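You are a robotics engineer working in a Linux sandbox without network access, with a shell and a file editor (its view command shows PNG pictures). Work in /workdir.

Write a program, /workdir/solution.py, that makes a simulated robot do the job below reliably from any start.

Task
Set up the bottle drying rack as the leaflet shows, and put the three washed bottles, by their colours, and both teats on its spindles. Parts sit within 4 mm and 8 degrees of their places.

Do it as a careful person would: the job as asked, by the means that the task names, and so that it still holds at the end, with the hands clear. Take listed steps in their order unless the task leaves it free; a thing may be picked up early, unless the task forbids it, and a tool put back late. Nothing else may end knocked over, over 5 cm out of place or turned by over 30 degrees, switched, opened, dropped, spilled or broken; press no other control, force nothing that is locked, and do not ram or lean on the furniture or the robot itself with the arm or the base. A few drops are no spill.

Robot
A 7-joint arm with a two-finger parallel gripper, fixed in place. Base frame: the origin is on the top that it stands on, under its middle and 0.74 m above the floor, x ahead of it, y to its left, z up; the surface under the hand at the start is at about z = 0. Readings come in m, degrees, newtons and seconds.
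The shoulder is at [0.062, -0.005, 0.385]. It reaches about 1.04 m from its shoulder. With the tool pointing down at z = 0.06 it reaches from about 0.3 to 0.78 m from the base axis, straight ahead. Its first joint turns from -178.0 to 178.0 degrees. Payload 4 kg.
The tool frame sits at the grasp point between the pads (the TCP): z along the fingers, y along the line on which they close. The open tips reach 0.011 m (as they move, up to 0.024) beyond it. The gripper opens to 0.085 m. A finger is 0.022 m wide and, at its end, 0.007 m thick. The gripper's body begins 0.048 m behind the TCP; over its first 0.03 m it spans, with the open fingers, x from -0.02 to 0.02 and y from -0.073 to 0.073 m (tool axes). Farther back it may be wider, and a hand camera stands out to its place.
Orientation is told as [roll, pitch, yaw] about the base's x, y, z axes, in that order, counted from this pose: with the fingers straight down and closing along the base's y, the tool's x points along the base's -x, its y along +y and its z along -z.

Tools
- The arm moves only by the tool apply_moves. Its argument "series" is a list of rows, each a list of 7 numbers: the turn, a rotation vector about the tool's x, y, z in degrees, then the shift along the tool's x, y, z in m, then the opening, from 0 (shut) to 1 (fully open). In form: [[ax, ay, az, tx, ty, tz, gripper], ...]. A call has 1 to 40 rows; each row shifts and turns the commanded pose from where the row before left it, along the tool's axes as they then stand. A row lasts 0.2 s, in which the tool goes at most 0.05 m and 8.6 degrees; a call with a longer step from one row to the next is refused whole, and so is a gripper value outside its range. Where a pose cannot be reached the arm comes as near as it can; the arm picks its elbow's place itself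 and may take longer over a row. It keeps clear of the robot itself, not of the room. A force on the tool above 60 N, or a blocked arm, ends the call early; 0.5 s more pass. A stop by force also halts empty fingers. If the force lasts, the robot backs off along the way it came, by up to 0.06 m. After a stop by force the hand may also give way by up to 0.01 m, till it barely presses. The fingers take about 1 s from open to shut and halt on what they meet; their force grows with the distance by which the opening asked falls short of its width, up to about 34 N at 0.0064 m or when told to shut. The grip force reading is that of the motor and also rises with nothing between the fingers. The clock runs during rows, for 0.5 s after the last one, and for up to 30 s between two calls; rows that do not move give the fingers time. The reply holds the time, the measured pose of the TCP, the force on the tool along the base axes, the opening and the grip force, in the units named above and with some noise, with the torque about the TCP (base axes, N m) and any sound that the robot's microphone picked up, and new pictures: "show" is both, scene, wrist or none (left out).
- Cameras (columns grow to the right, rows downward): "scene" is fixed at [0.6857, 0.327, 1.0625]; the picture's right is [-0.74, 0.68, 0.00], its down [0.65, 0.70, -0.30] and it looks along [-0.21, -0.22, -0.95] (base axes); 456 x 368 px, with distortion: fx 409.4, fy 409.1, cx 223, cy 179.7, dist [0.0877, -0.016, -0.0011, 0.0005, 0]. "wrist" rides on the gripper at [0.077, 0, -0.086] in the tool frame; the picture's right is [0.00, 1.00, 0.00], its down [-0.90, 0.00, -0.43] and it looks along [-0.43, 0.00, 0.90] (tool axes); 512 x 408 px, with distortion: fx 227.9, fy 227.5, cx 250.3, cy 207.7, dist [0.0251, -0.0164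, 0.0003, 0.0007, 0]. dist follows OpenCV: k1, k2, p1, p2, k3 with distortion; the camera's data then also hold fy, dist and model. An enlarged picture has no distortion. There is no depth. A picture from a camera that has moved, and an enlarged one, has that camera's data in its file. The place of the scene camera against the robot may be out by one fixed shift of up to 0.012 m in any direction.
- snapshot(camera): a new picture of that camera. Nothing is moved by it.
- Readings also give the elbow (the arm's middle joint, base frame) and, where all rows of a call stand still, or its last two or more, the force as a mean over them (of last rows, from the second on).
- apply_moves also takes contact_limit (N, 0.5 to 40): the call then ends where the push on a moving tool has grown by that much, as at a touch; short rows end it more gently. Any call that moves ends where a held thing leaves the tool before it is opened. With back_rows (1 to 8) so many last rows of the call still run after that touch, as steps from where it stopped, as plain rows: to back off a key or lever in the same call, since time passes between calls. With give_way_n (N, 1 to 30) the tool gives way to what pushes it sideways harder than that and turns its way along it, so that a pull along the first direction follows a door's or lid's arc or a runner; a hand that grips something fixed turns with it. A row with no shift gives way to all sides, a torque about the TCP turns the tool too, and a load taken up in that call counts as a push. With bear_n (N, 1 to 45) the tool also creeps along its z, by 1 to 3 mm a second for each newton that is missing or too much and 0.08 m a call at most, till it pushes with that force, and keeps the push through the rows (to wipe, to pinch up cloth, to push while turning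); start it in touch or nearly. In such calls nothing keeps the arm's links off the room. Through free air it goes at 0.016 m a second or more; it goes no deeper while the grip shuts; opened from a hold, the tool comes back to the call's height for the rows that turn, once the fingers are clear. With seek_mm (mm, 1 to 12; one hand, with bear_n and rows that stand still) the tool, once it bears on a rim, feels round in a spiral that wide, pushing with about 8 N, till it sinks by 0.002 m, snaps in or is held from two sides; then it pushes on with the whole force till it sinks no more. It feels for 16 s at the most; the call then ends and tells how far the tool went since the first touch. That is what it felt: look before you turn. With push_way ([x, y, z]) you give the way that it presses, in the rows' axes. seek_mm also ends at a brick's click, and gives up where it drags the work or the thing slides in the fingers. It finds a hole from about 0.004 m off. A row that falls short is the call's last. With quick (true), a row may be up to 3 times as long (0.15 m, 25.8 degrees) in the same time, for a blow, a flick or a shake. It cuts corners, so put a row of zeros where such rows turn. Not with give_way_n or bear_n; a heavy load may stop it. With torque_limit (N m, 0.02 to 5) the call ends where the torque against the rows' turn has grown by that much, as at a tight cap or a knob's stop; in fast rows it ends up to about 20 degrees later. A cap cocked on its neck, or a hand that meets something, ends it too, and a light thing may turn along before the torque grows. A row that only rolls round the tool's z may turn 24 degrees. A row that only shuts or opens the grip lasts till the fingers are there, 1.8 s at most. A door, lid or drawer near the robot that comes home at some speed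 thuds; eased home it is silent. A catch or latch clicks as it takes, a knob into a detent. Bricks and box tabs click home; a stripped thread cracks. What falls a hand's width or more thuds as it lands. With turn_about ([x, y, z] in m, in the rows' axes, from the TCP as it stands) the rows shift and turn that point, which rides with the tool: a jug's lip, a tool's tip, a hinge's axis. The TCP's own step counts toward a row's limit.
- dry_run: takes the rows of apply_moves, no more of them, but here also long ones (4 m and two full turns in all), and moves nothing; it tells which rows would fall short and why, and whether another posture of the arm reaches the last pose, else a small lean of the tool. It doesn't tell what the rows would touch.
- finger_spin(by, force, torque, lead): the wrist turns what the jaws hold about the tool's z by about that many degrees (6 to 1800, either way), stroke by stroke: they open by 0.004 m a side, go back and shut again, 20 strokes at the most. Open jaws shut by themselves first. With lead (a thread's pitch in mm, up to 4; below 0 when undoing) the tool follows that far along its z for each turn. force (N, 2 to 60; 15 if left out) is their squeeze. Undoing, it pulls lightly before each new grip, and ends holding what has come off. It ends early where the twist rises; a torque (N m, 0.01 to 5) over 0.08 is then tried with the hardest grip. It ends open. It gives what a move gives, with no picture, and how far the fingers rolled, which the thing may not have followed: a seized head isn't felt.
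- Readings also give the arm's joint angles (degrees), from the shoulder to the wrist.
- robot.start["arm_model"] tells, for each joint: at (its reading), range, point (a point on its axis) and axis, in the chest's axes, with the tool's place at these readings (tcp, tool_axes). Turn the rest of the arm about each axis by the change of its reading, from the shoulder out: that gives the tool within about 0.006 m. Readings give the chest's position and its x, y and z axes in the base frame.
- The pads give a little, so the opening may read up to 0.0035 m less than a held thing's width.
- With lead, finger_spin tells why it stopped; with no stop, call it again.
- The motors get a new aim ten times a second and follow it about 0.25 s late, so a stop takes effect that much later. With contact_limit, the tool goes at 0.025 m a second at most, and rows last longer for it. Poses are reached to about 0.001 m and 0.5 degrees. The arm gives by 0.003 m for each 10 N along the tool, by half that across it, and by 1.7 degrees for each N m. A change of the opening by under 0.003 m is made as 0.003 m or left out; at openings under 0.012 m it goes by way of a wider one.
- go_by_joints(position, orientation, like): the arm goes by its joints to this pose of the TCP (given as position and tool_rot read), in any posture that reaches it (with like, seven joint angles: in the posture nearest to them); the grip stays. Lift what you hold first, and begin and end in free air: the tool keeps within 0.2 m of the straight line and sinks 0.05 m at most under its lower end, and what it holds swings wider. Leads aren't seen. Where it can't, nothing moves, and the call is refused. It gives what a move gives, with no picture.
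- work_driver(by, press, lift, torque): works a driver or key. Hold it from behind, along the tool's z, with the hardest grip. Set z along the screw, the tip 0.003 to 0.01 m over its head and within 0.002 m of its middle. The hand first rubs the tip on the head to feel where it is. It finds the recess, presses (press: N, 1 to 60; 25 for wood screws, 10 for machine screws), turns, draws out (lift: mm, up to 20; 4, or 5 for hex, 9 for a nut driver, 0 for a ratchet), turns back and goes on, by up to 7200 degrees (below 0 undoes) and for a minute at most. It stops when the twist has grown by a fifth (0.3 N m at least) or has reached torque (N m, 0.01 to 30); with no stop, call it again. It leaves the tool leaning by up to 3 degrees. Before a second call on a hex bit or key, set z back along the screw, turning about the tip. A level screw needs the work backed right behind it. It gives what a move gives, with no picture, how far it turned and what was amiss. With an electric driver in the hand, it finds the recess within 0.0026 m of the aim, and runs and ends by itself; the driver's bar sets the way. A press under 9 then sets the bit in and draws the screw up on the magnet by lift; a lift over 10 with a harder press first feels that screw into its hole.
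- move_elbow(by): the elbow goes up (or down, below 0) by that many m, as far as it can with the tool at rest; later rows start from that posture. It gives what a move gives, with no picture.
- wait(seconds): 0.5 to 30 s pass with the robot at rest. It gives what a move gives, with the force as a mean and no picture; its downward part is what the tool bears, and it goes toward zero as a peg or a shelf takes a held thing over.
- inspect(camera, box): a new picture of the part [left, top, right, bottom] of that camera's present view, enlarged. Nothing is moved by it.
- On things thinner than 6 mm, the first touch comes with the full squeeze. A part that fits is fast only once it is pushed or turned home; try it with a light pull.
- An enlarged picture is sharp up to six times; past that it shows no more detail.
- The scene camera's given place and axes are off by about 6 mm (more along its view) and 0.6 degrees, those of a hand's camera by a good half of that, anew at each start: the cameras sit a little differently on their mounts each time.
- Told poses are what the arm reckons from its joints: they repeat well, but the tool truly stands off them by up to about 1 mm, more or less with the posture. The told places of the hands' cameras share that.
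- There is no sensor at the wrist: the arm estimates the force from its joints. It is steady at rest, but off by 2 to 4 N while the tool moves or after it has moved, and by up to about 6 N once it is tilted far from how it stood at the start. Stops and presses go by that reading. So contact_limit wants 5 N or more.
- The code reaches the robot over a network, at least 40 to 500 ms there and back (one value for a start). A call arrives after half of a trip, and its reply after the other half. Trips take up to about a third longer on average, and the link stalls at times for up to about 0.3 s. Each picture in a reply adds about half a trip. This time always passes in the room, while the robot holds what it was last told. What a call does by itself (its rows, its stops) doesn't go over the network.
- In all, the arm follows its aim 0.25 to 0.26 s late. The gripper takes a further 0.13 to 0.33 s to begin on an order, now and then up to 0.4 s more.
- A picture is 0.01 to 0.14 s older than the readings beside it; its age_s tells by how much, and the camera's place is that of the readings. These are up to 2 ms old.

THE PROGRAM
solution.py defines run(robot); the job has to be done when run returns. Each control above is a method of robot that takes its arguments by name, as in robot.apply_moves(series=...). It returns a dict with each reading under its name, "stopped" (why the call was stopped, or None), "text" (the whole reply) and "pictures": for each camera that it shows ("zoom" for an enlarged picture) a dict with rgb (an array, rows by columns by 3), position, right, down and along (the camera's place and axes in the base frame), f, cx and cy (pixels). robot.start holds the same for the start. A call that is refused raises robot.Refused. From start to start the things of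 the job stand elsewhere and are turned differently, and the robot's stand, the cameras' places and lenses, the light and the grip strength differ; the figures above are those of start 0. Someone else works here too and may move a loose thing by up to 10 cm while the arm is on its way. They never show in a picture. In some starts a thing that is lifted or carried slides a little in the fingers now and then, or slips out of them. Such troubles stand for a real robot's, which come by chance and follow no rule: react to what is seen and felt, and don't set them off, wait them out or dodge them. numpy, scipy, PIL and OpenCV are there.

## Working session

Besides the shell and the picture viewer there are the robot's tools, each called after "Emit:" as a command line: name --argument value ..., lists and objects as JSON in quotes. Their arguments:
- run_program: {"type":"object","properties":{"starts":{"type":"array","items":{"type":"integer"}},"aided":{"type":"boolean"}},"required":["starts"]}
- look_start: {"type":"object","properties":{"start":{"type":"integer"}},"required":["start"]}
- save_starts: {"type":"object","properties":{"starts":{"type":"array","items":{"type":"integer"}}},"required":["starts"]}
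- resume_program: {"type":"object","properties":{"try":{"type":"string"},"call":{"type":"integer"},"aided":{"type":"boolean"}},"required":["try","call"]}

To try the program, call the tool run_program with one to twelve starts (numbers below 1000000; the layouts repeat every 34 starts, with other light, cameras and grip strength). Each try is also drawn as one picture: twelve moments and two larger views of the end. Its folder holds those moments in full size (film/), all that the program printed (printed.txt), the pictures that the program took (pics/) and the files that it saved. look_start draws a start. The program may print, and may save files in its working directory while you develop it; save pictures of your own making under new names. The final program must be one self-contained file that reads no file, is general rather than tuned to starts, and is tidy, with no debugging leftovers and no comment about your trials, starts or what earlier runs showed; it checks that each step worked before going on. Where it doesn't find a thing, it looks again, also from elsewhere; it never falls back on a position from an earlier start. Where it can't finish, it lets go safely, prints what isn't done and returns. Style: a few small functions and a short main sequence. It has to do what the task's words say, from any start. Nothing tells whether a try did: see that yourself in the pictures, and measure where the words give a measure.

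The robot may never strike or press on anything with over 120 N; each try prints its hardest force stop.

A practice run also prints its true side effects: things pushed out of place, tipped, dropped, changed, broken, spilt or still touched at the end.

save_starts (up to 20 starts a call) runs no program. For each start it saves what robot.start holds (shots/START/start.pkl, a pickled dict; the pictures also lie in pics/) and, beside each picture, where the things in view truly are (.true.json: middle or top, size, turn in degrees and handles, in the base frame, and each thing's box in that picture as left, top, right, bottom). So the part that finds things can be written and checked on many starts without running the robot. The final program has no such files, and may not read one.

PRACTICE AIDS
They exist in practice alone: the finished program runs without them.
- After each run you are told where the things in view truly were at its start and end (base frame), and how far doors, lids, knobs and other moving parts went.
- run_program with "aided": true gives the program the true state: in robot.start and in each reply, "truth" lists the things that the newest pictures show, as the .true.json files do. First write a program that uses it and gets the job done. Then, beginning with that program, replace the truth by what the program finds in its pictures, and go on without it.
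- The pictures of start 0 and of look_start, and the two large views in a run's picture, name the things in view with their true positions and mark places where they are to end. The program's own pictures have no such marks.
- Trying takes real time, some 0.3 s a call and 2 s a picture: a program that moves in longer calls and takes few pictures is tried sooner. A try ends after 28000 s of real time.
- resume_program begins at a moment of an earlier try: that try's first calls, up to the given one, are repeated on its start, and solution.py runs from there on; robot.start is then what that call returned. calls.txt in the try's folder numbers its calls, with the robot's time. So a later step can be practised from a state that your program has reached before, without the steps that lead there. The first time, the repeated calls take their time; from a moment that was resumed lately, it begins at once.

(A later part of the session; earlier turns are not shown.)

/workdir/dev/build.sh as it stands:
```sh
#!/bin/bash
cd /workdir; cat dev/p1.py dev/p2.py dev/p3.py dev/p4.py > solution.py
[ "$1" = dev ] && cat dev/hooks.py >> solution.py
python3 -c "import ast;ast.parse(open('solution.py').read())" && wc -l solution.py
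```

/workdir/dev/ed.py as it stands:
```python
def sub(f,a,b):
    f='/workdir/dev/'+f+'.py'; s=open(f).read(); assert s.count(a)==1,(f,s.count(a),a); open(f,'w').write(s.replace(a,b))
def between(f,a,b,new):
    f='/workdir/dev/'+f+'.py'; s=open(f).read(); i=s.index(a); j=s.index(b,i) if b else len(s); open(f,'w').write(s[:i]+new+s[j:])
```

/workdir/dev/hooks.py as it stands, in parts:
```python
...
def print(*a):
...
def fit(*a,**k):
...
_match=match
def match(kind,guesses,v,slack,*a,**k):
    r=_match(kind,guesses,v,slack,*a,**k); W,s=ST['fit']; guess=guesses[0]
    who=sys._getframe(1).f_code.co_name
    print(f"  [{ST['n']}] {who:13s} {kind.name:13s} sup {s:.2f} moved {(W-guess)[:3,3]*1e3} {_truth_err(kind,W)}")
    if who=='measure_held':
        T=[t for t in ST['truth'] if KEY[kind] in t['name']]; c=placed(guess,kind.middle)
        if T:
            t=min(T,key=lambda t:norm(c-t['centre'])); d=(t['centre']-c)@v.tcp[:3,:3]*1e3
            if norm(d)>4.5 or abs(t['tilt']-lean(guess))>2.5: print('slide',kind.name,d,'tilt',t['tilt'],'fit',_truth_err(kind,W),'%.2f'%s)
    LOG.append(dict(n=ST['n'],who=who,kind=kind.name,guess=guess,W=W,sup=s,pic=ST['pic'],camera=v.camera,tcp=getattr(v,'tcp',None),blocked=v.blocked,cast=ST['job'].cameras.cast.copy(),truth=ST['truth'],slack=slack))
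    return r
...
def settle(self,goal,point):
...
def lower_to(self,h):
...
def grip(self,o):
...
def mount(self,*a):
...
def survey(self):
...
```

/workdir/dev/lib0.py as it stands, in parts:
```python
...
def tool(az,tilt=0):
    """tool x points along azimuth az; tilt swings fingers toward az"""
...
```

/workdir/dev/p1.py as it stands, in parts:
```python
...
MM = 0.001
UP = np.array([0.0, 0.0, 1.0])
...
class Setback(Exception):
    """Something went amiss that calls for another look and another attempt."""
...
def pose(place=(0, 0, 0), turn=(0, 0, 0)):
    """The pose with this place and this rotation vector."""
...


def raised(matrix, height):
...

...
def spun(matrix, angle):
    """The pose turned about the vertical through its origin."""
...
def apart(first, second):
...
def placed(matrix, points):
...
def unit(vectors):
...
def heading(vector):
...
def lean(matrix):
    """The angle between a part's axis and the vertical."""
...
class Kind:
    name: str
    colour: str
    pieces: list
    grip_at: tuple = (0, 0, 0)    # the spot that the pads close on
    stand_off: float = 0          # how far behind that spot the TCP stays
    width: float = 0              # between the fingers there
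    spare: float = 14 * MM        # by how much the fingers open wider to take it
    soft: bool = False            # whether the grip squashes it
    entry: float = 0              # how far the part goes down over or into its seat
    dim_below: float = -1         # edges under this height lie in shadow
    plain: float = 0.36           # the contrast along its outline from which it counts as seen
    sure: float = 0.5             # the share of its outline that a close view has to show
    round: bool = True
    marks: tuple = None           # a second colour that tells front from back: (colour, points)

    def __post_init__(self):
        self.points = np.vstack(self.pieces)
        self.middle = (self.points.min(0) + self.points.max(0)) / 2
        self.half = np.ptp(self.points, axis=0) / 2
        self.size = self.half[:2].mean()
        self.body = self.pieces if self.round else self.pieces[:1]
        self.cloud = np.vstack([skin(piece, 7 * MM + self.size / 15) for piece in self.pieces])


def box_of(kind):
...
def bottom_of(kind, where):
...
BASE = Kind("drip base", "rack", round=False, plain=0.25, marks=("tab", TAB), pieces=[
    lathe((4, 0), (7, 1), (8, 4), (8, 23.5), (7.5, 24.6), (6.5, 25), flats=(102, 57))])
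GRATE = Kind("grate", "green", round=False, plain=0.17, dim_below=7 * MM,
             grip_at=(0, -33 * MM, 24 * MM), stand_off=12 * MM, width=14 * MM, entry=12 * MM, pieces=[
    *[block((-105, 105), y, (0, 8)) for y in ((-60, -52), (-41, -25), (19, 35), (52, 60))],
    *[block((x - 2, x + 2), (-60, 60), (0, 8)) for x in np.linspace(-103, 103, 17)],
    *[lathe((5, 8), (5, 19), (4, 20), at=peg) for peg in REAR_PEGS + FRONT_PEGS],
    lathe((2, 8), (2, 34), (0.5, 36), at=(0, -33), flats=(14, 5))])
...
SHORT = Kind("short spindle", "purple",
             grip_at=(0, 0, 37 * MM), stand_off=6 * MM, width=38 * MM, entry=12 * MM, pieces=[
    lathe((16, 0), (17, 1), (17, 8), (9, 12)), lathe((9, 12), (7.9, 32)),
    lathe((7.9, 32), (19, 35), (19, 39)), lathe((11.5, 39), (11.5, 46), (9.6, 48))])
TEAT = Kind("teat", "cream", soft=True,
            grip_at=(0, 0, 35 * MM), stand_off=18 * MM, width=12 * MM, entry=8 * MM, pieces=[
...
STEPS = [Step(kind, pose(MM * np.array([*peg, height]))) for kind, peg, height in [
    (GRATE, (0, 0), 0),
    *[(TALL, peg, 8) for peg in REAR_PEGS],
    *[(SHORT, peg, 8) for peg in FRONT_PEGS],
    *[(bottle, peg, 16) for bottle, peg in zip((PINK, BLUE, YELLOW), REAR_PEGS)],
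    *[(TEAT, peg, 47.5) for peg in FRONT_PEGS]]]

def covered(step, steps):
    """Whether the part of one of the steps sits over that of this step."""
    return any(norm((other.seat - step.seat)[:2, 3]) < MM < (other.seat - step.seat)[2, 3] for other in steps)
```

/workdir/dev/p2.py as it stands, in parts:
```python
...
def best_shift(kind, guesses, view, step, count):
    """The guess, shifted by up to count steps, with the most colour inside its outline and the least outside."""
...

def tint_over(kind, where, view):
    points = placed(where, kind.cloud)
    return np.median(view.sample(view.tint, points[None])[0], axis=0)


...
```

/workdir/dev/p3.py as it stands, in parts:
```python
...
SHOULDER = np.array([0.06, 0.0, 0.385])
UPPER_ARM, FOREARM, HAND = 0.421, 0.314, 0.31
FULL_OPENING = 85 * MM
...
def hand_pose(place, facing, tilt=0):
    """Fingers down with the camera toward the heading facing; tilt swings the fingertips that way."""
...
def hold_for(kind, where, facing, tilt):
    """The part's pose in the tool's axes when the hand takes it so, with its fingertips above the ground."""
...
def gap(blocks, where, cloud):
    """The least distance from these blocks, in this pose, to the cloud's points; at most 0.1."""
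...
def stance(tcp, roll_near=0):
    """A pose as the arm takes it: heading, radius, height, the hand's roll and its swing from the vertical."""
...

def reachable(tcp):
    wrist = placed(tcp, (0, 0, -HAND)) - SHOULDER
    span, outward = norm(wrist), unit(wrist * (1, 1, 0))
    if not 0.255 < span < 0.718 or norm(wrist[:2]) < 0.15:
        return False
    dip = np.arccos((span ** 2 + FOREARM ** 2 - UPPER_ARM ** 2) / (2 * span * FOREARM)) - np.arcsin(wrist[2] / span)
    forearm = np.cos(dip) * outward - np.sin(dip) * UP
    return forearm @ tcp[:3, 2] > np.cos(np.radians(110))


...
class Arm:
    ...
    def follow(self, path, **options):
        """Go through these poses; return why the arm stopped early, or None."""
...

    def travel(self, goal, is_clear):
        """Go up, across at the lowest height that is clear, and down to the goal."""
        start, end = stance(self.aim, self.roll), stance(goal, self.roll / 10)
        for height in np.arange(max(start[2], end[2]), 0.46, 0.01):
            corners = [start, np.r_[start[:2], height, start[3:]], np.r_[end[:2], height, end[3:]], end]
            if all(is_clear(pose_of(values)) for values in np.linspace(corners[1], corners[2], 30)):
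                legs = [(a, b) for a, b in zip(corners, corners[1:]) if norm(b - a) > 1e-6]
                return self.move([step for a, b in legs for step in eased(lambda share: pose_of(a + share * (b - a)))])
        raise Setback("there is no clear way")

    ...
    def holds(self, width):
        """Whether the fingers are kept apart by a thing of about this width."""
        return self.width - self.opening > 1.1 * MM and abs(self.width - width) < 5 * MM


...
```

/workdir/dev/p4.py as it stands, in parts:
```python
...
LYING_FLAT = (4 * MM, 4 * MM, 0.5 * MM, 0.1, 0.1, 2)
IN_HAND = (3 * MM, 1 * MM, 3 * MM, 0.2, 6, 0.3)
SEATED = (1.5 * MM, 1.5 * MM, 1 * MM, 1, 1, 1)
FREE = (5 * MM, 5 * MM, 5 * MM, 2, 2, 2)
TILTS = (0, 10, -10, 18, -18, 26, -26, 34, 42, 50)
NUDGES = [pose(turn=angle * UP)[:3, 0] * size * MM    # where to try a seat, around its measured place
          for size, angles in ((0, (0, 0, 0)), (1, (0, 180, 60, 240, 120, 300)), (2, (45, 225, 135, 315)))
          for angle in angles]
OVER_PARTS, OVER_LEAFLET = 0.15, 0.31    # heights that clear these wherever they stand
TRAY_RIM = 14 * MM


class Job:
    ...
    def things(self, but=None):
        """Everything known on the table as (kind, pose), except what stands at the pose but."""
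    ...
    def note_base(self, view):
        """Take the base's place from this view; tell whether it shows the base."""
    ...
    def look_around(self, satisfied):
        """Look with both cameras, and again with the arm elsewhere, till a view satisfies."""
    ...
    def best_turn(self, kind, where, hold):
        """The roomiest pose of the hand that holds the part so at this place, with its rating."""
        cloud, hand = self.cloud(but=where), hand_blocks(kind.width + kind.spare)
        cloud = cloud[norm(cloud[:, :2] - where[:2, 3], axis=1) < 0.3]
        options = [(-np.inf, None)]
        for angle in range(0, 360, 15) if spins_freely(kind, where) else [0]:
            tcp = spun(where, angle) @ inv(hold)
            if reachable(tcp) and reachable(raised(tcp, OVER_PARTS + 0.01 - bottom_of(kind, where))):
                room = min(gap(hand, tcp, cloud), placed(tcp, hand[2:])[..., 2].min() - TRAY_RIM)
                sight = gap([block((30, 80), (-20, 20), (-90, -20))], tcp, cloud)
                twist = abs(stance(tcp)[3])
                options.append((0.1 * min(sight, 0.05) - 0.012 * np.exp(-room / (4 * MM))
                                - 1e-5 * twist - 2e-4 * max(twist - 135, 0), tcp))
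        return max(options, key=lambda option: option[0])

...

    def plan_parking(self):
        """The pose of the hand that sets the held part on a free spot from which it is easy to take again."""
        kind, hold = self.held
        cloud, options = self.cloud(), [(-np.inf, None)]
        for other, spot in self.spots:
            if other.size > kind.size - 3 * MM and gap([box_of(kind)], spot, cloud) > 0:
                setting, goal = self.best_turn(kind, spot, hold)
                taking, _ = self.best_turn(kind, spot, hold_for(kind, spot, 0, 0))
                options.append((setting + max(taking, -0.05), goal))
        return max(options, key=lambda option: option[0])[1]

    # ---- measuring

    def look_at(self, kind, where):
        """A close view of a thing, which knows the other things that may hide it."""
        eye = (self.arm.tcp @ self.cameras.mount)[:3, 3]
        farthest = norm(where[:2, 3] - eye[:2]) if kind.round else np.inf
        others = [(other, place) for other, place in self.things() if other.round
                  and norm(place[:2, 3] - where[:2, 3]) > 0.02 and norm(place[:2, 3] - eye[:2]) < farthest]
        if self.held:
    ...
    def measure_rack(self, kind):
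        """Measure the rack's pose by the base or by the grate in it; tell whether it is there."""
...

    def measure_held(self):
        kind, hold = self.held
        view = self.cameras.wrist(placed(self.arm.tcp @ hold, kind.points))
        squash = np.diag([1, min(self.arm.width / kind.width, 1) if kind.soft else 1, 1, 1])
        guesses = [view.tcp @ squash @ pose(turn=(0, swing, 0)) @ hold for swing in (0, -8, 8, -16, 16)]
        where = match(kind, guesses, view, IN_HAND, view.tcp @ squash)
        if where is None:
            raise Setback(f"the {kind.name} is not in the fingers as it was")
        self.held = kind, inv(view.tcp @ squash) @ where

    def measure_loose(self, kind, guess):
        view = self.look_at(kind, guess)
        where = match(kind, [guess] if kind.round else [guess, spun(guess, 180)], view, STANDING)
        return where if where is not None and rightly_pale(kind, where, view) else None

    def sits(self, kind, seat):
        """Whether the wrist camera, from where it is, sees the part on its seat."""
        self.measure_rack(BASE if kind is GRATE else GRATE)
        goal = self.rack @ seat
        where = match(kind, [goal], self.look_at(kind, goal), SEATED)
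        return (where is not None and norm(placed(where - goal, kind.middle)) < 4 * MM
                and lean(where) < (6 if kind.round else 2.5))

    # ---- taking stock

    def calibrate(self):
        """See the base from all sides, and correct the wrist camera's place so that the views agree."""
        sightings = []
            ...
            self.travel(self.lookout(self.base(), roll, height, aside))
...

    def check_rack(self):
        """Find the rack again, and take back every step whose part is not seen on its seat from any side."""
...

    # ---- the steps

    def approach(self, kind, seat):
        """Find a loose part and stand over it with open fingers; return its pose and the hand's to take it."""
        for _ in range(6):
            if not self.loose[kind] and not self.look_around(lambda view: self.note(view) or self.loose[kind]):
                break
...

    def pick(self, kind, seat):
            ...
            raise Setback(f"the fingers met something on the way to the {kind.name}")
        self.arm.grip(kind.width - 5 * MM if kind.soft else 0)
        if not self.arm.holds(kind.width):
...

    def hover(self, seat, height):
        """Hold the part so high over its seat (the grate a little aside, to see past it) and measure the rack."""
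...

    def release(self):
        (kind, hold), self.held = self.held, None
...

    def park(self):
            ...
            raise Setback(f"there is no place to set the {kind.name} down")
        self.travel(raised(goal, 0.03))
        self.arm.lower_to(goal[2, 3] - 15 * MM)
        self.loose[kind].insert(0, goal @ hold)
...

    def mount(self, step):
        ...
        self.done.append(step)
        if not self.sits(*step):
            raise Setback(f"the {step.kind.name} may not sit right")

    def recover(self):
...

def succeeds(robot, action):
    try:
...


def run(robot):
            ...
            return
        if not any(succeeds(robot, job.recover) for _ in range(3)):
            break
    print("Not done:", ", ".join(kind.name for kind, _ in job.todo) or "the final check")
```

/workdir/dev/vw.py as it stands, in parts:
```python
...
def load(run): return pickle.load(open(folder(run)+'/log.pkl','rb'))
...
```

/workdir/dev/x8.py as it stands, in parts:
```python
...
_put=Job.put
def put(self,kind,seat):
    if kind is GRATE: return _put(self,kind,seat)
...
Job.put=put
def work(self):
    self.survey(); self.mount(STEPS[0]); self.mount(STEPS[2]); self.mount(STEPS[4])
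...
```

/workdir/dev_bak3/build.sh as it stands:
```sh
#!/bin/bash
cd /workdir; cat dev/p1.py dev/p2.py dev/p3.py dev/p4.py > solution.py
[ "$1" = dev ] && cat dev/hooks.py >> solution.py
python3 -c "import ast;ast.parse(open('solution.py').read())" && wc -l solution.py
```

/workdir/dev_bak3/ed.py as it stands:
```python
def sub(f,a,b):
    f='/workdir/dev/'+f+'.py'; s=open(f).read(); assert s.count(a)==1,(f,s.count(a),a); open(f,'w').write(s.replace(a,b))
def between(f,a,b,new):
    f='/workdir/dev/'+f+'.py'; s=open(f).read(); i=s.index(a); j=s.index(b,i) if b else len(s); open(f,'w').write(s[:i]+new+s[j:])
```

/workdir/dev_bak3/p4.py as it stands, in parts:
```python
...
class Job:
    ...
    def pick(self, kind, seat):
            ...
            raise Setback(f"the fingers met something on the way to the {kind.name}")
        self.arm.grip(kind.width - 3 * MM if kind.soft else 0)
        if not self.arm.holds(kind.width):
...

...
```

```bash
cd /workdir; cp -r dev dev_bak4; python3 - <<'E'
import pickle
s=pickle.load(open('shots/0/start.pkl','rb')); m=s['arm_model']; J=m['joints'] if 'joints' in m else m
print([j['range'] for j in J] if isinstance(J,list) else m)
E
cat > /tmp/e1.py <<'E'
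import sys; sys.path.insert(0,'/workdir/dev')
from ed import *
sub('p1',"""    soft: bool = False            # whether the grip squashes it
""","""    soft: bool = False            # whether the grip squashes it
    swing: float = 1              # how far it may swing between the pads
    side_view: float = 0          # how far from the vertical one has to look to see whether it leans
""")
sub('p1',"""width=38 * MM, entry=12 * MM, pieces""","""width=38 * MM, entry=12 * MM, swing=8, pieces""")
sub('p1','''TEAT = Kind("teat", "cream", soft=True,''','''TEAT = Kind("teat", "cream", soft=True, side_view=30,''')
between('p1','def covered(',None,'''def covers(upper, lower):
    """Whether a part in the first pose sits over one in the second."""
    return norm((upper - lower)[:2, 3]) < 0.02 and upper[2, 3] > lower[2, 3] + MM
''')
between('p2','def match(','def tint_over','''def match(kind, guesses, view, slack, frame=None, favour=0.0):
    """The part's pose near one of the guesses, or None if the view does not show it there.

    favour: by how much more of the outline the other guesses have to beat the first.
    """
    for step in (0, 3 * MM):
        starts = [best_shift(kind, [guess], view, step, 4)[1] for guess in guesses] if step else guesses
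        poses, supports = zip(*(fit(kind, start, view, slack, frame) for start in starts))
        best = np.argmax([supports[0] + favour, *supports[1:]])
        where, support = fit(kind, poses[best], view, slack, frame, reach=2 * MM)
        if support > kind.sure:
            return where
    return None


''')
sub('p3','''    def travel(self, goal, is_clear):''','''    def wriggle(self, point, twist):
        """Press a little deeper while twisting to and fro about the vertical through this point of the tool."""
        pivot, pressed = placed(self.aim, point), raised(self.aim, -3.5 * MM)
        angles = twist * np.sin(np.radians(np.arange(0, 721, 40)))
        self.follow([pose(pivot, angle * UP) @ pose(-pivot) @ pressed for angle in angles])

    def travel(self, goal, is_clear):''')
sub('p3','self.width - self.opening > 1.1 * MM','self.width - self.opening > 0.3 * MM')
sub('p3','''def reachable(tcp):
    wrist = placed(tcp, (0, 0, -HAND)) - SHOULDER
''','''def wrist_of(tcp):
    return placed(tcp, (0, 0, -HAND)) - SHOULDER


def reachable(tcp):
    wrist = wrist_of(tcp)
''')
sub('p4','IN_HAND = (3 * MM, 1 * MM, 3 * MM, 0.2, 6, 0.3)\n','')
between('p4','NUDGES =','OVER_PARTS, OVER','''NUDGES = MM * np.array([(0, 0, 0), (0, 0, 0), (1.5, 0, 0), (-1.5, 0, 0)])    # where to try a seat, in the tool's axes
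''')
sub('p4','''                twist = abs(stance(tcp)[3])
                options.append((0.1 * min(sight, 0.05) - 0.012 * np.exp(-room / (4 * MM))
''','''                twist, cramped = abs(stance(tcp)[3]), max(0.3 - norm(wrist_of(tcp)[:2]), 0)
                options.append((0.1 * min(sight, 0.05) - 0.012 * np.exp(-room / (4 * MM)) - 0.04 * cramped
''')
between('p4','    def plan_parking','    # ---- measuring','''    def plan_parking(self):
        """The pose of the hand that sets the held part on a free spot from which it is easy to take again."""
        kind, hold = self.held
        cloud, options = self.cloud(), [(-np.inf, None)]
        for other, spot in self.spots:
            if other.size > kind.size - 3 * MM and gap([box_of(kind)], spot, cloud) > 0:
                setting, goal = self.best_turn(kind, spot, hold)
                taking, _ = self.best_turn(kind, spot, hold_for(kind, spot, 0, 0))
                options.append((setting + max(taking, -0.05), goal))
        return max(options, key=lambda option: option[0])[1]

''')
between('p4','    def measure_held','    def measure_loose','''    def measure_held(self):
        """Measure how the part lies in the fingers, where it may have slid down."""
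        kind, hold = self.held
        view = self.cameras.wrist(placed(self.arm.tcp @ hold, kind.points))
        frame = view.tcp @ np.diag([1, min(self.arm.width / kind.width, 1) if kind.soft else 1, 1, 1])
        guesses = [raised(frame @ hold, -slide * MM) for slide in (0, 7, 14)]
        slack = (3 * MM, 1 * MM, (0.3 if kind.soft else 3) * MM, 0.2, kind.swing, 0.3)
        where = match(kind, guesses, view, slack, frame, favour=0.06)
        if where is None:
            raise Setback(f"the {kind.name} is not in the fingers as it was")
        self.held = kind, inv(frame) @ where

''')
between('p4','    def sits(','    # ---- taking stock','''    def measure_seated(self, kind, seat):
        """The pose in which the wrist camera, from where it is, sees the part on its seat, or None."""
        self.measure_rack(BASE if kind is GRATE else GRATE)
        goal = self.rack @ seat
        sight = unit((self.arm.tcp @ self.cameras.mount)[:3, 3] - placed(goal, kind.middle))
        if sight[2] > np.cos(np.radians(kind.side_view)):
            return None
        cocked = [spun(goal, angle) @ pose((4 * MM, 0, 4 * MM), (0, 15, 0)) for angle in range(0, 360, 45)]
        return match(kind, [goal, *cocked] if kind.side_view else [goal], self.look_at(kind, goal), SEATED, favour=0.04)

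    def sits(self, step, where):
        return (where is not None and norm(placed(where - self.rack @ step.seat, step.kind.middle)) < 4 * MM
                and lean(where) < (6 if step.kind.round else 2.5))

''')
between('p4','    def check_rack','    # ---- the steps','''    def uncovered(self):
        """The steps done whose parts have nothing on them."""
        return [step for step in self.done
                if not any(kind.round and covers(where, self.rack @ step.seat) for kind, where in self.things())]

    def check(self, steps):
        """Find the rack again, and take back each of these steps whose part is not seen on its seat from any side."""
        askew = {}
        self.arm.grip(FULL_OPENING)
        for facing in (0, 180, 270, 90):
            self.travel(hand_pose(placed(self.rack, 0.18 * UP), heading(self.rack[:3, 0]) + facing))
            if not self.measure_rack(BASE):
                if not self.note_base(self.cameras.wrist()):
                    self.look_around(self.note_base)
                raise Setback("the rack is not where it was")
            seen = {step: self.measure_seated(*step) for step in steps}
            askew.update({step: where for step, where in seen.items() if where is not None})
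            steps = [step for step in steps if not self.sits(step, seen[step])]
            if not steps:
                return
        for step in steps:
            self.done.remove(step)
            self.loose[step.kind][:0] = [askew[step]] if step in askew else []
        self.todo = [step for step in STEPS if step not in self.done]
        raise Setback(f"the {steps[0].kind.name} is not on its seat")

''')
sub('p4','kind.width - 5 * MM if kind.soft','kind.width - 3 * MM if kind.soft')
between('p4','    def put(','    def release','''    def press_home(self, goal):
        """Lower the held part, wriggling it where it catches; return how far above the goal the hand stays."""
        (kind, hold), before = self.held, np.inf
        while True:
            self.arm.lower_to(goal[2, 3] - 3 * MM)
            left = self.arm.tcp[2, 3] - goal[2, 3]
            if not HOME < left < min(before - 1.5 * MM, FAR_FROM_HOME):
                return left
            self.arm.wriggle(hold[:3, 3], 10 if kind.round else 0.5)
            before = left

    def put(self, kind, seat):
        """Bring the held part over its seat and lower it; where it stops short, lift it, look and try again."""
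        _, goal = self.best_turn(kind, self.rack @ seat, self.held[1])
        if goal is None:
            raise Setback(f"the {kind.name} cannot be brought to its seat as it is held")
        seat = inv(self.rack) @ goal @ self.held[1]
        if kind is not GRATE:
            self.hover(seat, OVER_PARTS - (self.rack @ seat)[2, 3])
        for nudge in NUDGES:
            self.hover(seat, kind.entry + 0.022)
            self.measure_held()
            goal = self.rack @ seat @ inv(self.held[1]) @ pose(nudge)
            self.arm.settle(raised(goal, kind.entry + 6 * MM), self.held[1][:3, 3])
            left = self.press_home(goal)
            if left <= HOME:
                return self.release()
            if left > FAR_FROM_HOME:
                break
        raise Setback(f"the {kind.name} does not go home")

''')
sub('p4','TRAY_RIM = 14 * MM\n','TRAY_RIM = 14 * MM\nHOME, FAR_FROM_HOME = 4.5 * MM, 30 * MM    # how far above its reckoned seat a part may come to a stop\n')
sub('p4','''        self.travel(raised(goal, 0.03))
        self.arm.lower_to''','''        self.spots = [(other, spot) for other, spot in self.spots if apart(spot, goal @ hold) > 0.01]
        self.travel(raised(goal, 0.03))
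        self.arm.lower_to''')
sub('p4','''        if not self.sits(*step):
            raise Setback(f"the {step.kind.name} may not sit right")
''','''        if not self.sits(step, self.measure_seated(*step)):
            self.check([step])
''')
between('p4','    def work(','def succeeds','''    def let_go(self):
        """Lower what is held till it touches something, and leave it there."""
        if self.held:
            kind, hold = self.held
            self.arm.lower_to(self.arm.tcp[2, 3] - bottom_of(kind, self.arm.tcp @ hold) - 5 * MM)
            self.release()

    def work(self):
        """Take stock, mount what is still to be mounted, and check the whole."""
        if self.calibrated:
            self.check(self.uncovered())
        else:
            self.survey()
        while self.todo:
            self.mount(self.todo[0])
        self.check(self.uncovered())


''')
sub('p4','''    for _ in range(6):
        if succeeds(robot, job.work):''','''    for _ in range(15):
        if succeeds(robot, job.work):''')
sub('p4','''for _ in range(3)):
            break
''','''for _ in range(4)):
            succeeds(robot, job.let_go)
            break
''')
sub('hooks',"""print('slide',kind.name""","""print('  [slide',kind.name""")
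E
python3 /tmp/e1.py && bash dev/build.sh dev; grep -n "covered\|IN_HAND" dev/p?.py dev/hooks.py
```

```text
{'at': [20.79, 34.7, 51.49, 87.92, -28.09, 71.08, -144.99], 'range': [[-175.0, 175.0], [-126.0, 126.0], [-175.0, 175.0], [2.0, 145.0], [-175.0, 175.0], [-117.0, 117.0], [-175.0, 175.0]], 'point': [[0.06, 0.0, -0.1283], [0.0619, -0.005, 0.0], [0.1761, 0.0315, 0.173], [0.2905, 0.0792, 0.3431], [0.4545, -0.0286, 0.2727], [0.5368, -0.0859, 0.2383], [0.5368, -0.0857, 0.0709]], 'axis': [[0.0, 0.0, 1.0], [-0.355, 0.9349, 0.0], [-0.5322, -0.2021, -0.8221], [0.3804, 0.8105, -0.4454], [-0.7752, 0.5421, 0.3244], [0.573, 0.8195, -0.0001], [0.0002, 0.0, 1.0]], 'slides': [False, False, False, False, False, False, False], 'tcp': [0.5368, -0.0857, -0.0712], 'tool_axes': [[-1.0, -0.0008, 0.0002], [-0.0008, 1.0, 0.0], [-0.0002, 0.0, -1.0]]}
1168 solution.py
dev/p4.py:240:    def uncovered(self):
dev/p4.py:397:            self.check(self.uncovered())
dev/p4.py:402:        self.check(self.uncovered())
```

```bash
cd /workdir; cat > /tmp/e2.py <<'E'
import sys; sys.path.insert(0,'/workdir/dev')
from ed import *
sub('p4','''        for facing in (0, 180, 270, 90):
            self.travel(hand_pose(placed(self.rack, 0.18 * UP), heading(self.rack[:3, 0]) + facing))
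''','''        for roll in (45, -45, -135, 135):
            self.travel(hand_pose(placed(self.rack, 0.17 * UP), heading(self.rack[:3, 3] - SHOULDER) + roll))
''')
E
python3 /tmp/e2.py && bash dev/build.sh dev
```

```text
1168 solution.py
```

Emit:
run_program --starts '[3,10,17,5]' --aided true

```text
start 3: the program ran to its end; ended at 601 s after 361 calls; force stops 0; side effects: rack crank was changed; picture: runs/028_start3/film.png
truly, at the start (base frame, m): white drip base middle [0.448, -0.356, 0.013], turned -2.0 degrees; green rack grate middle [0.139, -0.36, 0.022], turned 90.0 degrees; tall white spindle middle [0.634, -0.436, 0.051], turned 0.0 degrees; tall white spindle middle [0.634, -0.36, 0.051], turned 0.0 degrees; tall white spindle middle [0.634, -0.284, 0.051], turned 0.0 degrees; short purple spindle middle [0.255, -0.446, 0.028], turned 0.0 degrees; short purple spindle middle [0.255, -0.392, 0.028], turned 0.0 degrees; washed pink bottle middle [0.839, -0.399, 0.054], turned -11.0 degrees; washed blue bottle middle [0.727, -0.284, 0.058], turned 0.0 degrees; washed yellow bottle middle [0.727, -0.436, 0.058], turned 0.0 degrees; washed silicone teat middle [0.255, -0.336, 0.025], turned 0.0 degrees; washed silicone teat middle [0.255, -0.276, 0.025], turned 0.0 degrees; bottle rack leaflet middle [0.542, -0.071, 0.133], turned -2.0 degrees; washed bottle tray middle [0.682, -0.36, 0.007], turned 0.0 degrees
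truly, at the end (base frame, m): white drip base middle [0.448, -0.357, 0.013], turned -3.0 degrees; green rack grate middle [0.45, -0.348, 0.031], turned -3.0 degrees; tall white spindle middle [0.377, -0.318, 0.068], turned 27.0 degrees; tall white spindle middle [0.451, -0.321, 0.068], turned 60.0 degrees; tall white spindle middle [0.525, -0.325, 0.068], turned 42.0 degrees; short purple spindle middle [0.51, -0.384, 0.045], turned 13.0 degrees; short purple spindle middle [0.386, -0.378, 0.045], turned -62.0 degrees; washed pink bottle middle [0.378, -0.319, 0.083], turned 75.0 degrees; washed blue bottle middle [0.452, -0.323, 0.083], turned -2.0 degrees; washed yellow bottle middle [0.525, -0.327, 0.083], turned 12.0 degrees; washed silicone teat middle [0.386, -0.378, 0.081], turned -2.0 degrees; washed silicone teat middle [0.51, -0.385, 0.081], turned -19.0 degrees; washed bottle tray middle [0.682, -0.36, 0.007], turned 0.0 degrees; bottle rack leaflet middle [0.542, -0.071, 0.133], turned -2.0 degrees; grate tray middle [0.183, -0.36, 0.007], turned 0.0 degrees
[183] t=319.2 STOP stopped in row 37: the arm was blocked (forearm on something outside); the commanded pose is now the measured one [ 150.  -365.1  157.3]
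[183] Setback: stopped in row 37: the arm was blocked (forearm on something outside); the commanded pose is now the measured one
[184] Setback: the arm fell short
[361] The rack is set up, with the bottles and teats on it.
[361] end t 599.7 done 11 jams tall12@71 tall12@73 tall12@81 tall12@83 tall12@91 tall12@93 short11@167 pink11@186 yellow12@260

start 10: the program ran to its end; ended at 690 s after 432 calls; force stops 0; side effects: none; picture: runs/028_start10/film.png
truly, at the start (base frame, m): white drip base middle [0.292, 0.398, 0.013], turned 95.0 degrees; green rack grate middle [0.31, 0.089, 0.022], turned 180.0 degrees; tall white spindle middle [0.423, 0.599, 0.051], turned 91.0 degrees; tall white spindle middle [0.347, 0.598, 0.051], turned 91.0 degrees; tall white spindle middle [0.271, 0.597, 0.051], turned 91.0 degrees; short purple spindle middle [0.396, 0.205, 0.028], turned 90.0 degrees; short purple spindle middle [0.342, 0.205, 0.028], turned 90.0 degrees; washed pink bottle middle [0.35, 0.678, 0.058], turned 25.0 degrees; washed blue bottle middle [0.27, 0.69, 0.058], turned 91.0 degrees; washed yellow bottle middle [0.422, 0.692, 0.058], turned 91.0 degrees; washed silicone teat middle [0.286, 0.205, 0.025], turned 90.0 degrees; washed silicone teat middle [0.226, 0.205, 0.025], turned 90.0 degrees; bottle rack leaflet middle [0.009, 0.467, 0.133], turned 86.0 degrees
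truly, at the end (base frame, m): white drip base middle [0.294, 0.398, 0.013], turned 95.0 degrees; green rack grate middle [0.285, 0.398, 0.031], turned 95.0 degrees; tall white spindle middle [0.252, 0.47, 0.068], turned 157.0 degrees; tall white spindle middle [0.265, 0.322, 0.068], turned -133.0 degrees; tall white spindle middle [0.259, 0.396, 0.068], turned -175.0 degrees; short purple spindle middle [0.313, 0.463, 0.045], turned 93.0 degrees; washed pink bottle middle [0.267, 0.323, 0.083], turned 45.0 degrees; washed blue bottle middle [0.259, 0.396, 0.083], turned 80.0 degrees; washed yellow bottle middle [0.253, 0.47, 0.083], turned 95.0 degrees; washed silicone teat middle [0.325, 0.339, 0.081], turned 79.0 degrees; washed silicone teat middle [0.313, 0.463, 0.081], turned 94.0 degrees; bottle rack leaflet middle [0.009, 0.467, 0.133], turned 86.0 degrees; washed bottle tray middle [0.346, 0.646, 0.007], turned 91.0 degrees; grate tray middle [0.31, 0.133, 0.007], turned 90.0 degrees
[253] Setback: the teat is not on its seat
[303] Setback: the fingers did not close on the teat
[329] t=554.6 STOP stopped in row 1: the held thing left the tool; the commanded pose is now the measured one [228.3 202.6  57.1]
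[330] t=557.0 STOP stopped in row 9: the held thing left the tool; the commanded pose is now the measured one [251.4 250.  211.8]
[330] Setback: stopped in row 9: the held thing left the tool; the commanded pose is now the measured one
[364] Setback: the fingers did not close on the teat
[432] The rack is set up, with the bottles and teats on it.
[432] end t 688.8 done 11 jams short10@133 pink5@155 yellow12@195

start 17: the program ran to its end; ended at 524 s after 307 calls; force stops 0; side effects: none; picture: runs/028_start17/film.png
truly, at the start (base frame, m): white drip base middle [0.421, 0.078, 0.013], turned -46.0 degrees; green rack grate middle [0.282, -0.156, 0.022], turned 135.0 degrees; tall white spindle middle [0.686, 0.14, 0.051], turned 45.0 degrees; tall white spindle middle [0.632, 0.194, 0.051], turned 45.0 degrees; tall white spindle middle [0.578, 0.248, 0.051], turned 45.0 degrees; short purple spindle middle [0.425, -0.135, 0.028], turned 45.0 degrees; short purple spindle middle [0.387, -0.097, 0.028], turned 45.0 degrees; washed pink bottle middle [0.698, 0.26, 0.058], turned 45.0 degrees; washed blue bottle middle [0.635, 0.303, 0.058], turned 138.0 degrees; washed yellow bottle middle [0.833, 0.296, 0.054], turned -20.0 degrees; washed silicone teat middle [0.347, -0.057, 0.025], turned 45.0 degrees; washed silicone teat middle [0.305, -0.015, 0.025], turned 45.0 degrees; washed bottle tray middle [0.666, 0.228, 0.007], turned 45.0 degrees; bottle rack leaflet middle [0.328, 0.331, 0.133], turned 41.0 degrees
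truly, at the end (base frame, m): white drip base middle [0.422, 0.079, 0.013], turned -46.0 degrees; green rack grate middle [0.429, 0.087, 0.031], turned -46.0 degrees; tall white spindle middle [0.397, 0.159, 0.068], turned -180.0 degrees; tall white spindle middle [0.501, 0.053, 0.068], turned 159.0 degrees; short purple spindle middle [0.449, 0.019, 0.045], turned -32.0 degrees; short purple spindle middle [0.363, 0.108, 0.045], turned 12.0 degrees; washed pink bottle middle [0.397, 0.16, 0.083], turned 90.0 degrees; washed blue bottle middle [0.45, 0.107, 0.083], turned 94.0 degrees; washed yellow bottle middle [0.502, 0.055, 0.083], turned -69.0 degrees; washed silicone teat middle [0.45, 0.02, 0.081], turned -75.0 degrees; washed silicone teat middle [0.363, 0.108, 0.081], turned -74.0 degrees; bottle rack leaflet middle [0.328, 0.331, 0.133], turned 41.0 degrees; grate tray middle [0.313, -0.125, 0.007], turned 45.0 degrees; washed bottle tray middle [0.666, 0.228, 0.007], turned 45.0 degrees
[106] Setback: the short spindle has been moved
[307] The rack is set up, with the bottles and teats on it.
[307] end t 518.2 done 11 jams short10@157 yellow9@218 yellow7@239

start 5: the program ran to its end; ended at 622 s after 434 calls; force stops 0; side effects: none; picture: runs/028_start5/film.png
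truly, at the start (base frame, m): white drip base middle [0.442, -0.249, 0.013], turned 0.0 degrees; green rack grate middle [0.139, -0.26, 0.022], turned 90.0 degrees; tall white spindle middle [0.634, -0.336, 0.051], turned 0.0 degrees; tall white spindle middle [0.662, -0.262, 0.051], turned -176.0 degrees; tall white spindle middle [0.666, -0.169, 0.051], turned -127.0 degrees; short purple spindle middle [0.255, -0.346, 0.028], turned 0.0 degrees; short purple spindle middle [0.255, -0.292, 0.028], turned 0.0 degrees; washed pink bottle middle [0.849, -0.266, 0.054], turned -125.0 degrees; washed blue bottle middle [0.754, -0.172, 0.058], turned -1.0 degrees; washed yellow bottle middle [0.727, -0.336, 0.058], turned 0.0 degrees; washed silicone teat middle [0.255, -0.236, 0.025], turned 0.0 degrees; washed silicone teat middle [0.255, -0.176, 0.025], turned 0.0 degrees; grate tray middle [0.183, -0.26, 0.007], turned 0.0 degrees
truly, at the end (base frame, m): white drip base middle [0.442, -0.249, 0.013], turned 0.0 degrees; green rack grate middle [0.443, -0.24, 0.031], turned 0.0 degrees; tall white spindle middle [0.37, -0.213, 0.068], turned 42.0 degrees; tall white spindle middle [0.444, -0.213, 0.068], turned -72.0 degrees; tall white spindle middle [0.518, -0.213, 0.068], turned -54.0 degrees; short purple spindle middle [0.506, -0.273, 0.045], turned -5.0 degrees; short purple spindle middle [0.382, -0.273, 0.045], turned -51.0 degrees; washed pink bottle middle [0.371, -0.214, 0.083], turned 103.0 degrees; washed blue bottle middle [0.445, -0.215, 0.083], turned -16.0 degrees; washed yellow bottle middle [0.52, -0.214, 0.083], turned 15.0 degrees; washed silicone teat middle [0.382, -0.273, 0.081], turned -29.0 degrees; washed silicone teat middle [0.505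, -0.273, 0.081], turned -8.0 degrees; bottle rack leaflet middle [0.342, 0.03, 0.133], turned -3.0 degrees; washed bottle tray middle [0.682, -0.26, 0.007], turned 0.0 degrees; grate tray middle [0.184, -0.259, 0.007], turned 0.0 degrees
[259] t=431.5 STOP stopped in row 5: the held thing left the tool; the commanded pose is now the measured one [ 255.1 -177.1  187.3]
[259] Setback: stopped in row 5: the held thing left the tool; the commanded pose is now the measured one
[286] t=459.5 STOP stopped in row 3: the held thing left the tool; the commanded pose is now the measured one [ 254.9 -173.3  126.5]
[286] Setback: stopped in row 3: the held thing left the tool; the commanded pose is now the measured one
[314] t=489.3 STOP stopped in row 3: the held thing left the tool; the commanded pose is now the measured one [ 255.1 -172.7  128.2]
[314] Setback: stopped in row 3: the held thing left the tool; the commanded pose is now the measured one
[338] Setback: the teat has been moved
[365] t=540.9 STOP stopped in row 3: the held thing left the tool; the commanded pose is now the measured one [ 187.6 -217.5  119.6]
[365] Setback: stopped in row 3: the held thing left the tool; the commanded pose is now the measured one
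[434] The rack is set up, with the bottles and teats on it.
[434] end t 621.0 done 11 jams tall12@48 tall12@70 pink9@154 teat5@239
```

View /workdir/runs/028_start3/film.png

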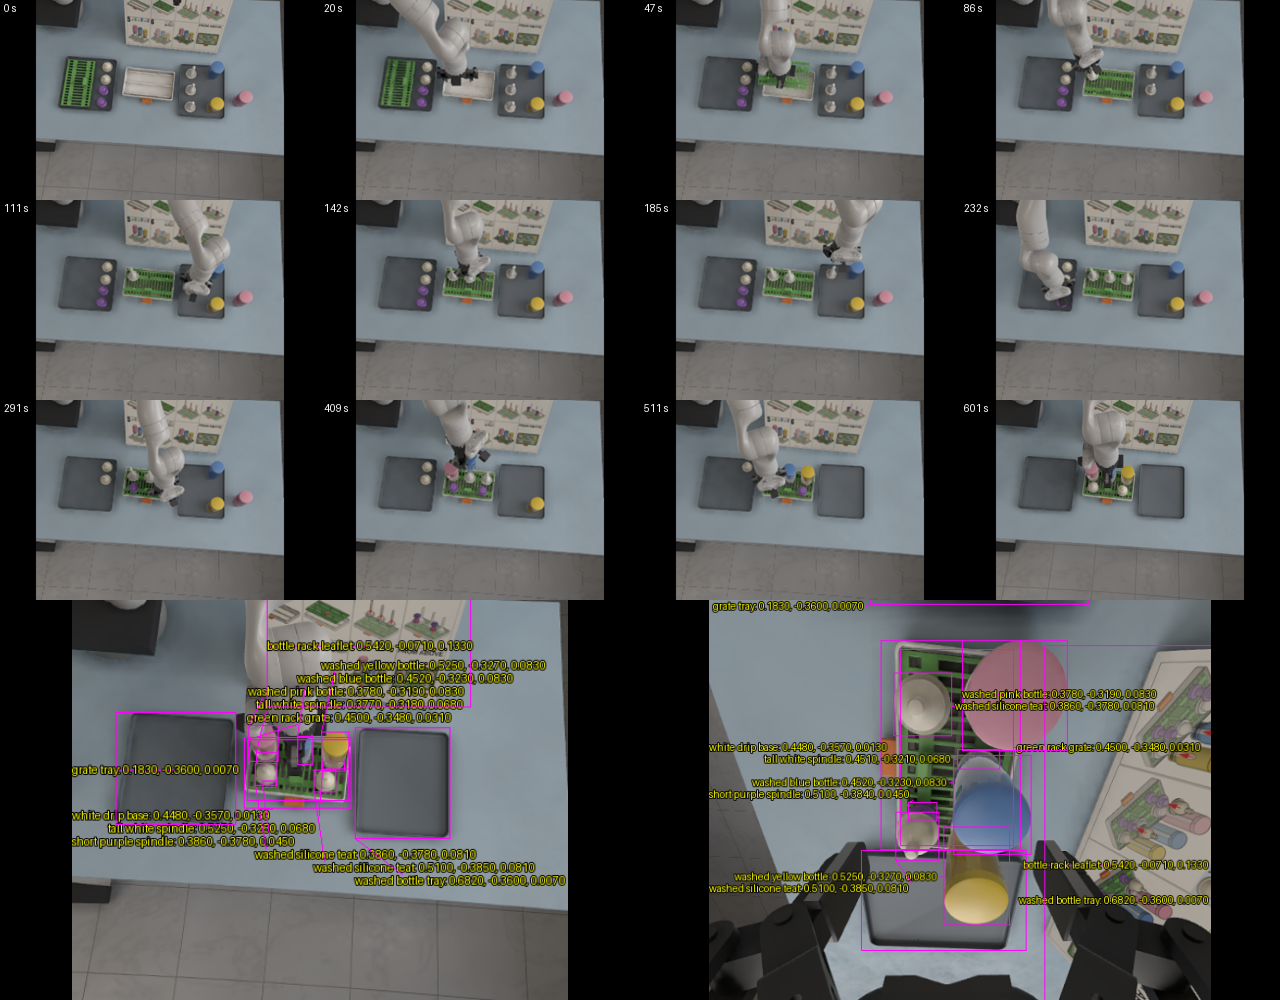

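```bash
cd /workdir; for s in 10 5; do echo "#$s"; awk '/== teat/{f=1} f' runs/028_start$s/dev.txt | cut -c1-130 | grep -v "measure_rack\|settle\|bottle\|grate\|grip 2\|grip 8\|grip 3\|grip 4" | sed 's/stance.*//' | head -52; done
```

```text
#10
== teat t=388.6 call 217
  [220] measure_loose teat          sup 1.00 moved [ 0.3 -0.3  2.4] err [ 1.2  0.4 -0.1] lean 0.0/0
  [223] measure_loose teat          sup 1.00 moved [-0.  -0.3  0.9] err [1.2 0.1 0.8] lean 0.1/0
  [225] lower left -0.4 F [-1.5, -1.5, -1.5] stop False 
  [226] grip 10.4 7.1
  [231] measure_held  teat          sup 0.89 moved [-3.8 -0.9 -7.4] err [-1.2 -0.3 -6.1] lean 1.2/0
  [235] lower left 2.9 F [-0.1, -2.2, 6.1] stop False 
  [243] measure_seated teat          sup 0.99 moved [0.8 0.9 5.1] err [0.8 1.  1.4] lean 14.2/14
  [253] measure_seated teat          sup 0.92 moved [1.4 0.7 4.9] err [0.9 1.  1.2] lean 14.4/14
Setback: the teat is not on its seat
  [261] measure_seated short spindle sup 1.00 moved [0.3 0.3 0.1] err [1.6 0.4 0.2] lean 1.2/0
== teat t=455.3 call 267
  [270] measure_loose teat          sup 1.00 moved [ 0.6 -0.6 -0.1] err [1.5 0.4 1.1] lean 14.4/14
  [273] measure_loose teat          sup 0.95 moved [ 0.2 -0.1  0.5] err [1.7 0.4 1.7] lean 14.4/14
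  [275] lower left 0.6 F [-0.7, -1.7, 0.1] stop False 
  [276] grip 12.4 16.3
  [281] measure_held  teat          sup 0.88 moved [-0.9 -1.4 -0.5] err [ 1.8 -0.5  1. ] lean 0.3/1
  [286] lower left 4.1 F [-3.0, -2.0, 1.6] stop True 
  [294] measure_seated teat          sup 0.99 moved [0.  0.8 1.2] err [0.2 1.7 1.1] lean 0.0/0
== teat t=501.7 call 294
  [297] measure_loose teat          sup 1.00 moved [ 0.2 -0.7  2.5] err [ 1.2  0.1 -0. ] lean 0.0/0
  [300] measure_loose teat          sup 0.99 moved [-0.1 -0.2  0.7] err [ 1.1 -0.1  0.7] lean 0.1/0
  [302] lower left -0.5 F [-0.9, -1.3, 0.2] stop False 
Setback: the fingers did not close on the teat
  [312] measure_seated short spindle sup 0.97 moved [-0.1 -0.2  0.2] err [1.4 0.  0.4] lean 0.3/0
  [320] measure_seated teat          sup 0.99 moved [0.  0.7 1.1] err [0.4 1.3 1. ] lean 0.2/0
== teat t=530.1 call 320
  [323] measure_loose teat          sup 1.00 moved [ 0.3 -0.6  2.2] err [ 1.4 -0.1 -0.3] lean 0.0/0
  [326] measure_loose teat          sup 0.99 moved [ 0.2 -0.3  0.8] err [ 1.6 -0.4  0.5] lean 0.1/0
  [328] lower left -0.9 F [-0.7, -2.1, 0.6] stop False 
t=554.6 STOP stopped in row 1: the held thing left the tool; the commanded pose is now the measured one [228.3 202.6  57.1]
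  [329] grip 12.4 0.7
t=557.0 STOP stopped in row 9: the held thing left the tool; the commanded pose is now the measured one [251.4 250.  211.8]
  [330] t=557.0 ['heard: thud']
Setback: stopped in row 9: the held thing left the tool; the commanded pose is now the measured one
  [332] lower left 0.2 F [-2.1, -1.3, 0.0] stop False 
  [343] measure_seated short spindle sup 0.97 moved [ 0.1 -0.1  0. ] err [1.3 0.2 0.3] lean 0.3/0
  [351] measure_seated teat          sup 1.00 moved [-0.   0.7  1.1] err [0.3 1.5 0.9] lean 0.1/0
== teat t=576.9 call 351
  [354] measure_loose teat          sup 0.00 moved [-12.   3.   0.] err [74.6 44.2 -2.5] lean 0.0/0
  [358] measure_loose teat          sup 1.00 moved [0.5 0.7 3. ] err [0.7 0.5 0.5] lean 0.0/0
  [361] measure_loose teat          sup 1.00 moved [ 0.  -0.3 -0.2] err [0.8 0.2 0.2] lean 0.0/0
  [363] lower left -0.1 F [-1.4, -2.1, -0.6] stop False 
Setback: the fingers did not close on the teat
  [373] measure_seated short spindle sup 0.98 moved [ 0.1 -0.2 -0.1] err [1.4 0.2 0.2] lean 0.3/0
  [381] measure_seated teat          sup 0.99 moved [0.2 0.8 1.1] err [0.4 1.6 0.9] lean 0.1/0
== teat t=612.7 call 381
  [384] measure_loose teat          sup 1.00 moved [-0.1 -0.8  2.2] err [ 0.6  0.1 -0.3] lean 0.0/0
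  [387] measure_loose teat          sup 1.00 moved [ 0.2 -0.1  1. ] err [0.8 0.  0.7] lean 0.0/0
  [389] lower left 0.1 F [0.1, -0.7, -1.6] stop False 
  [390] grip 10.4 6.6
  [395] measure_held  teat          sup 0.89 moved [-1.5 -0.1 -0.5] err [ 1.2 -0.   0.7] lean 0.9/0
#5
== teat t=369.8 call 222
  [225] measure_loose teat          sup 1.00 moved [-0.7  0.1  1.9] err [ 0.1 -0.3 -0.6] lean 0.0/0
  [228] measure_loose teat          sup 1.00 moved [ 0.5 -0.9  1.3] err [ 0.6 -1.2  0.7] lean 0.1/0
  [230] lower left -0.8 F [0.2, 0.6, 1.3] stop False 
  [231] grip 11.2 7.8
  [236] measure_held  teat          sup 0.94 moved [-0.1  2.4 -0.3] err [ 0.3 -1.2  0.6] lean 2.0/0
  [239] lower left 8.1 F [0.3, 0.9, 0.1] stop True 
  [241] lower left 3.0 F [-0.2, 0.0, 5.6] stop False 
  [249] measure_seated teat          sup 0.99 moved [0.5 1.5 1.2] err [ 1.2 -0.4  1.1] lean 0.1/0
== teat t=412.6 call 249
  [252] measure_loose teat          sup 1.00 moved [-0.5 -0.3  2. ] err [ 0.3 -0.3 -0.5] lean 0.0/0
  [255] measure_loose teat          sup 1.00 moved [ 0.4 -0.8  1.3] err [ 0.6 -1.1  0.8] lean 0.0/0
  [257] lower left -0.4 F [-0.5, -0.6, 0.7] stop False 
  [258] grip 10.8 7.3
t=431.5 STOP stopped in row 5: the held thing left the tool; the commanded pose is now the measured one [ 255.1 -177.1  187.3]
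Setback: stopped in row 5: the held thing left the tool; the commanded pose is now the measured one
  [267] measure_seated short spindle sup 0.99 moved [-0.7 -0.6 -0. ] err [-0.4 -1.6  0. ] lean 1.6/0
  [275] measure_seated teat          sup 1.00 moved [1.1 0.9 1.4] err [ 1.1 -0.5  1.3] lean 0.1/0
== teat t=438.4 call 275
  [279] measure_loose teat          sup 1.00 moved [-0.2  0.   2.1] err [ 0.1 -0.  -0.4] lean 0.0/0
  [282] measure_loose teat          sup 0.98 moved [ 0.5 -0.8  1.1] err [ 0.6 -0.8  0.7] lean 0.0/0
  [284] lower left -1.1 F [0.4, -0.7, 0.8] stop False 
  [285] grip 10.0 15.4
t=459.5 STOP stopped in row 3: the held thing left the tool; the commanded pose is now the measured one [ 254.9 -173.3  126.5]
Setback: stopped in row 3: the held thing left the tool; the commanded pose is now the measured one
  [295] measure_seated short spindle sup 0.99 moved [-0.7 -0.7 -0.2] err [-0.2 -1.6 -0.1] lean 1.6/0
  [303] measure_seated teat          sup 1.00 moved [1.  0.8 1.1] err [ 1.1 -0.6  1. ] lean 0.1/0
== teat t=468.2 call 303
  [307] measure_loose teat          sup 1.00 moved [-0.8  0.1  2. ] err [ 0.6 -0.4 -0.5] lean 0.0/0
  [310] measure_loose teat          sup 0.99 moved [-0.2 -0.3  1.1] err [ 0.4 -0.7  0.6] lean 0.0/0
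  [312] lower left 0.1 F [-1.1, -1.2, 1.2] stop False 
  [313] grip 10.0 14.5
t=489.3 STOP stopped in row 3: the held thing left the tool; the commanded pose is now the measured one [ 255.1 -172.7  128.2]
Setback: stopped in row 3: the held thing left the tool; the commanded pose is now the measured one
  [323] measure_seated short spindle sup 0.99 moved [-0.7 -0.9 -0.3] err [-0.1 -1.6 -0.1] lean 1.6/0
  [331] measure_seated teat          sup 1.00 moved [1.1 1.1 1.2] err [ 1.3 -0.6  1.1] lean 0.1/0
== teat t=497.8 call 331
  [335] measure_loose teat          sup 1.00 moved [-0.4 -0.5  2. ] err [ 0.6  0.1 -0.5] lean 0.0/0
  [338] measure_loose teat          sup 0.00 moved [-8.5 -7.7  0. ] err [63.  35.4 -0.4] lean 0.0/0
Setback: the teat has been moved
  [347] measure_seated short spindle sup 0.99 moved [-0.7 -1.  -0.4] err [-0.4 -1.7 -0.2] lean 1.7/0
  [355] measure_seated teat          sup 1.00 moved [1.1 0.8 1.1] err [ 0.9 -0.7  1. ] lean 0.1/0
== teat t=518.9 call 355
  [358] measure_loose teat          sup 1.00 moved [0.6 0.  3.8] err [ 1.2 -0.1  1.3] lean 0.0/0
  [361] measure_loose teat          sup 0.99 moved [-0.3 -0.2 -0.6] err [ 1.  -0.2  0.7] lean 0.0/0
  [363] lower left 0.0 F [0.0, -0.8, -0.3] stop False 
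  [364] grip 10.0 18.9
t=540.9 STOP stopped in row 3: the held thing left the tool; the commanded pose is now the measured one [ 187.6 -217.5  119.6]
Setback: stopped in row 3: the held thing left the tool; the commanded pose is now the measured one
  [367] lower left 0.6 F [0.2, -0.6, 0.1] stop False 
  [378] measure_seated short spindle sup 0.99 moved [-0.6 -0.9 -0.4] err [-0.1 -1.6 -0.1] lean 1.7/0
  [386] measure_seated teat          sup 1.00 moved [1. 1. 1.] err [ 1.1 -0.6  0.9] lean 0.2/0
```

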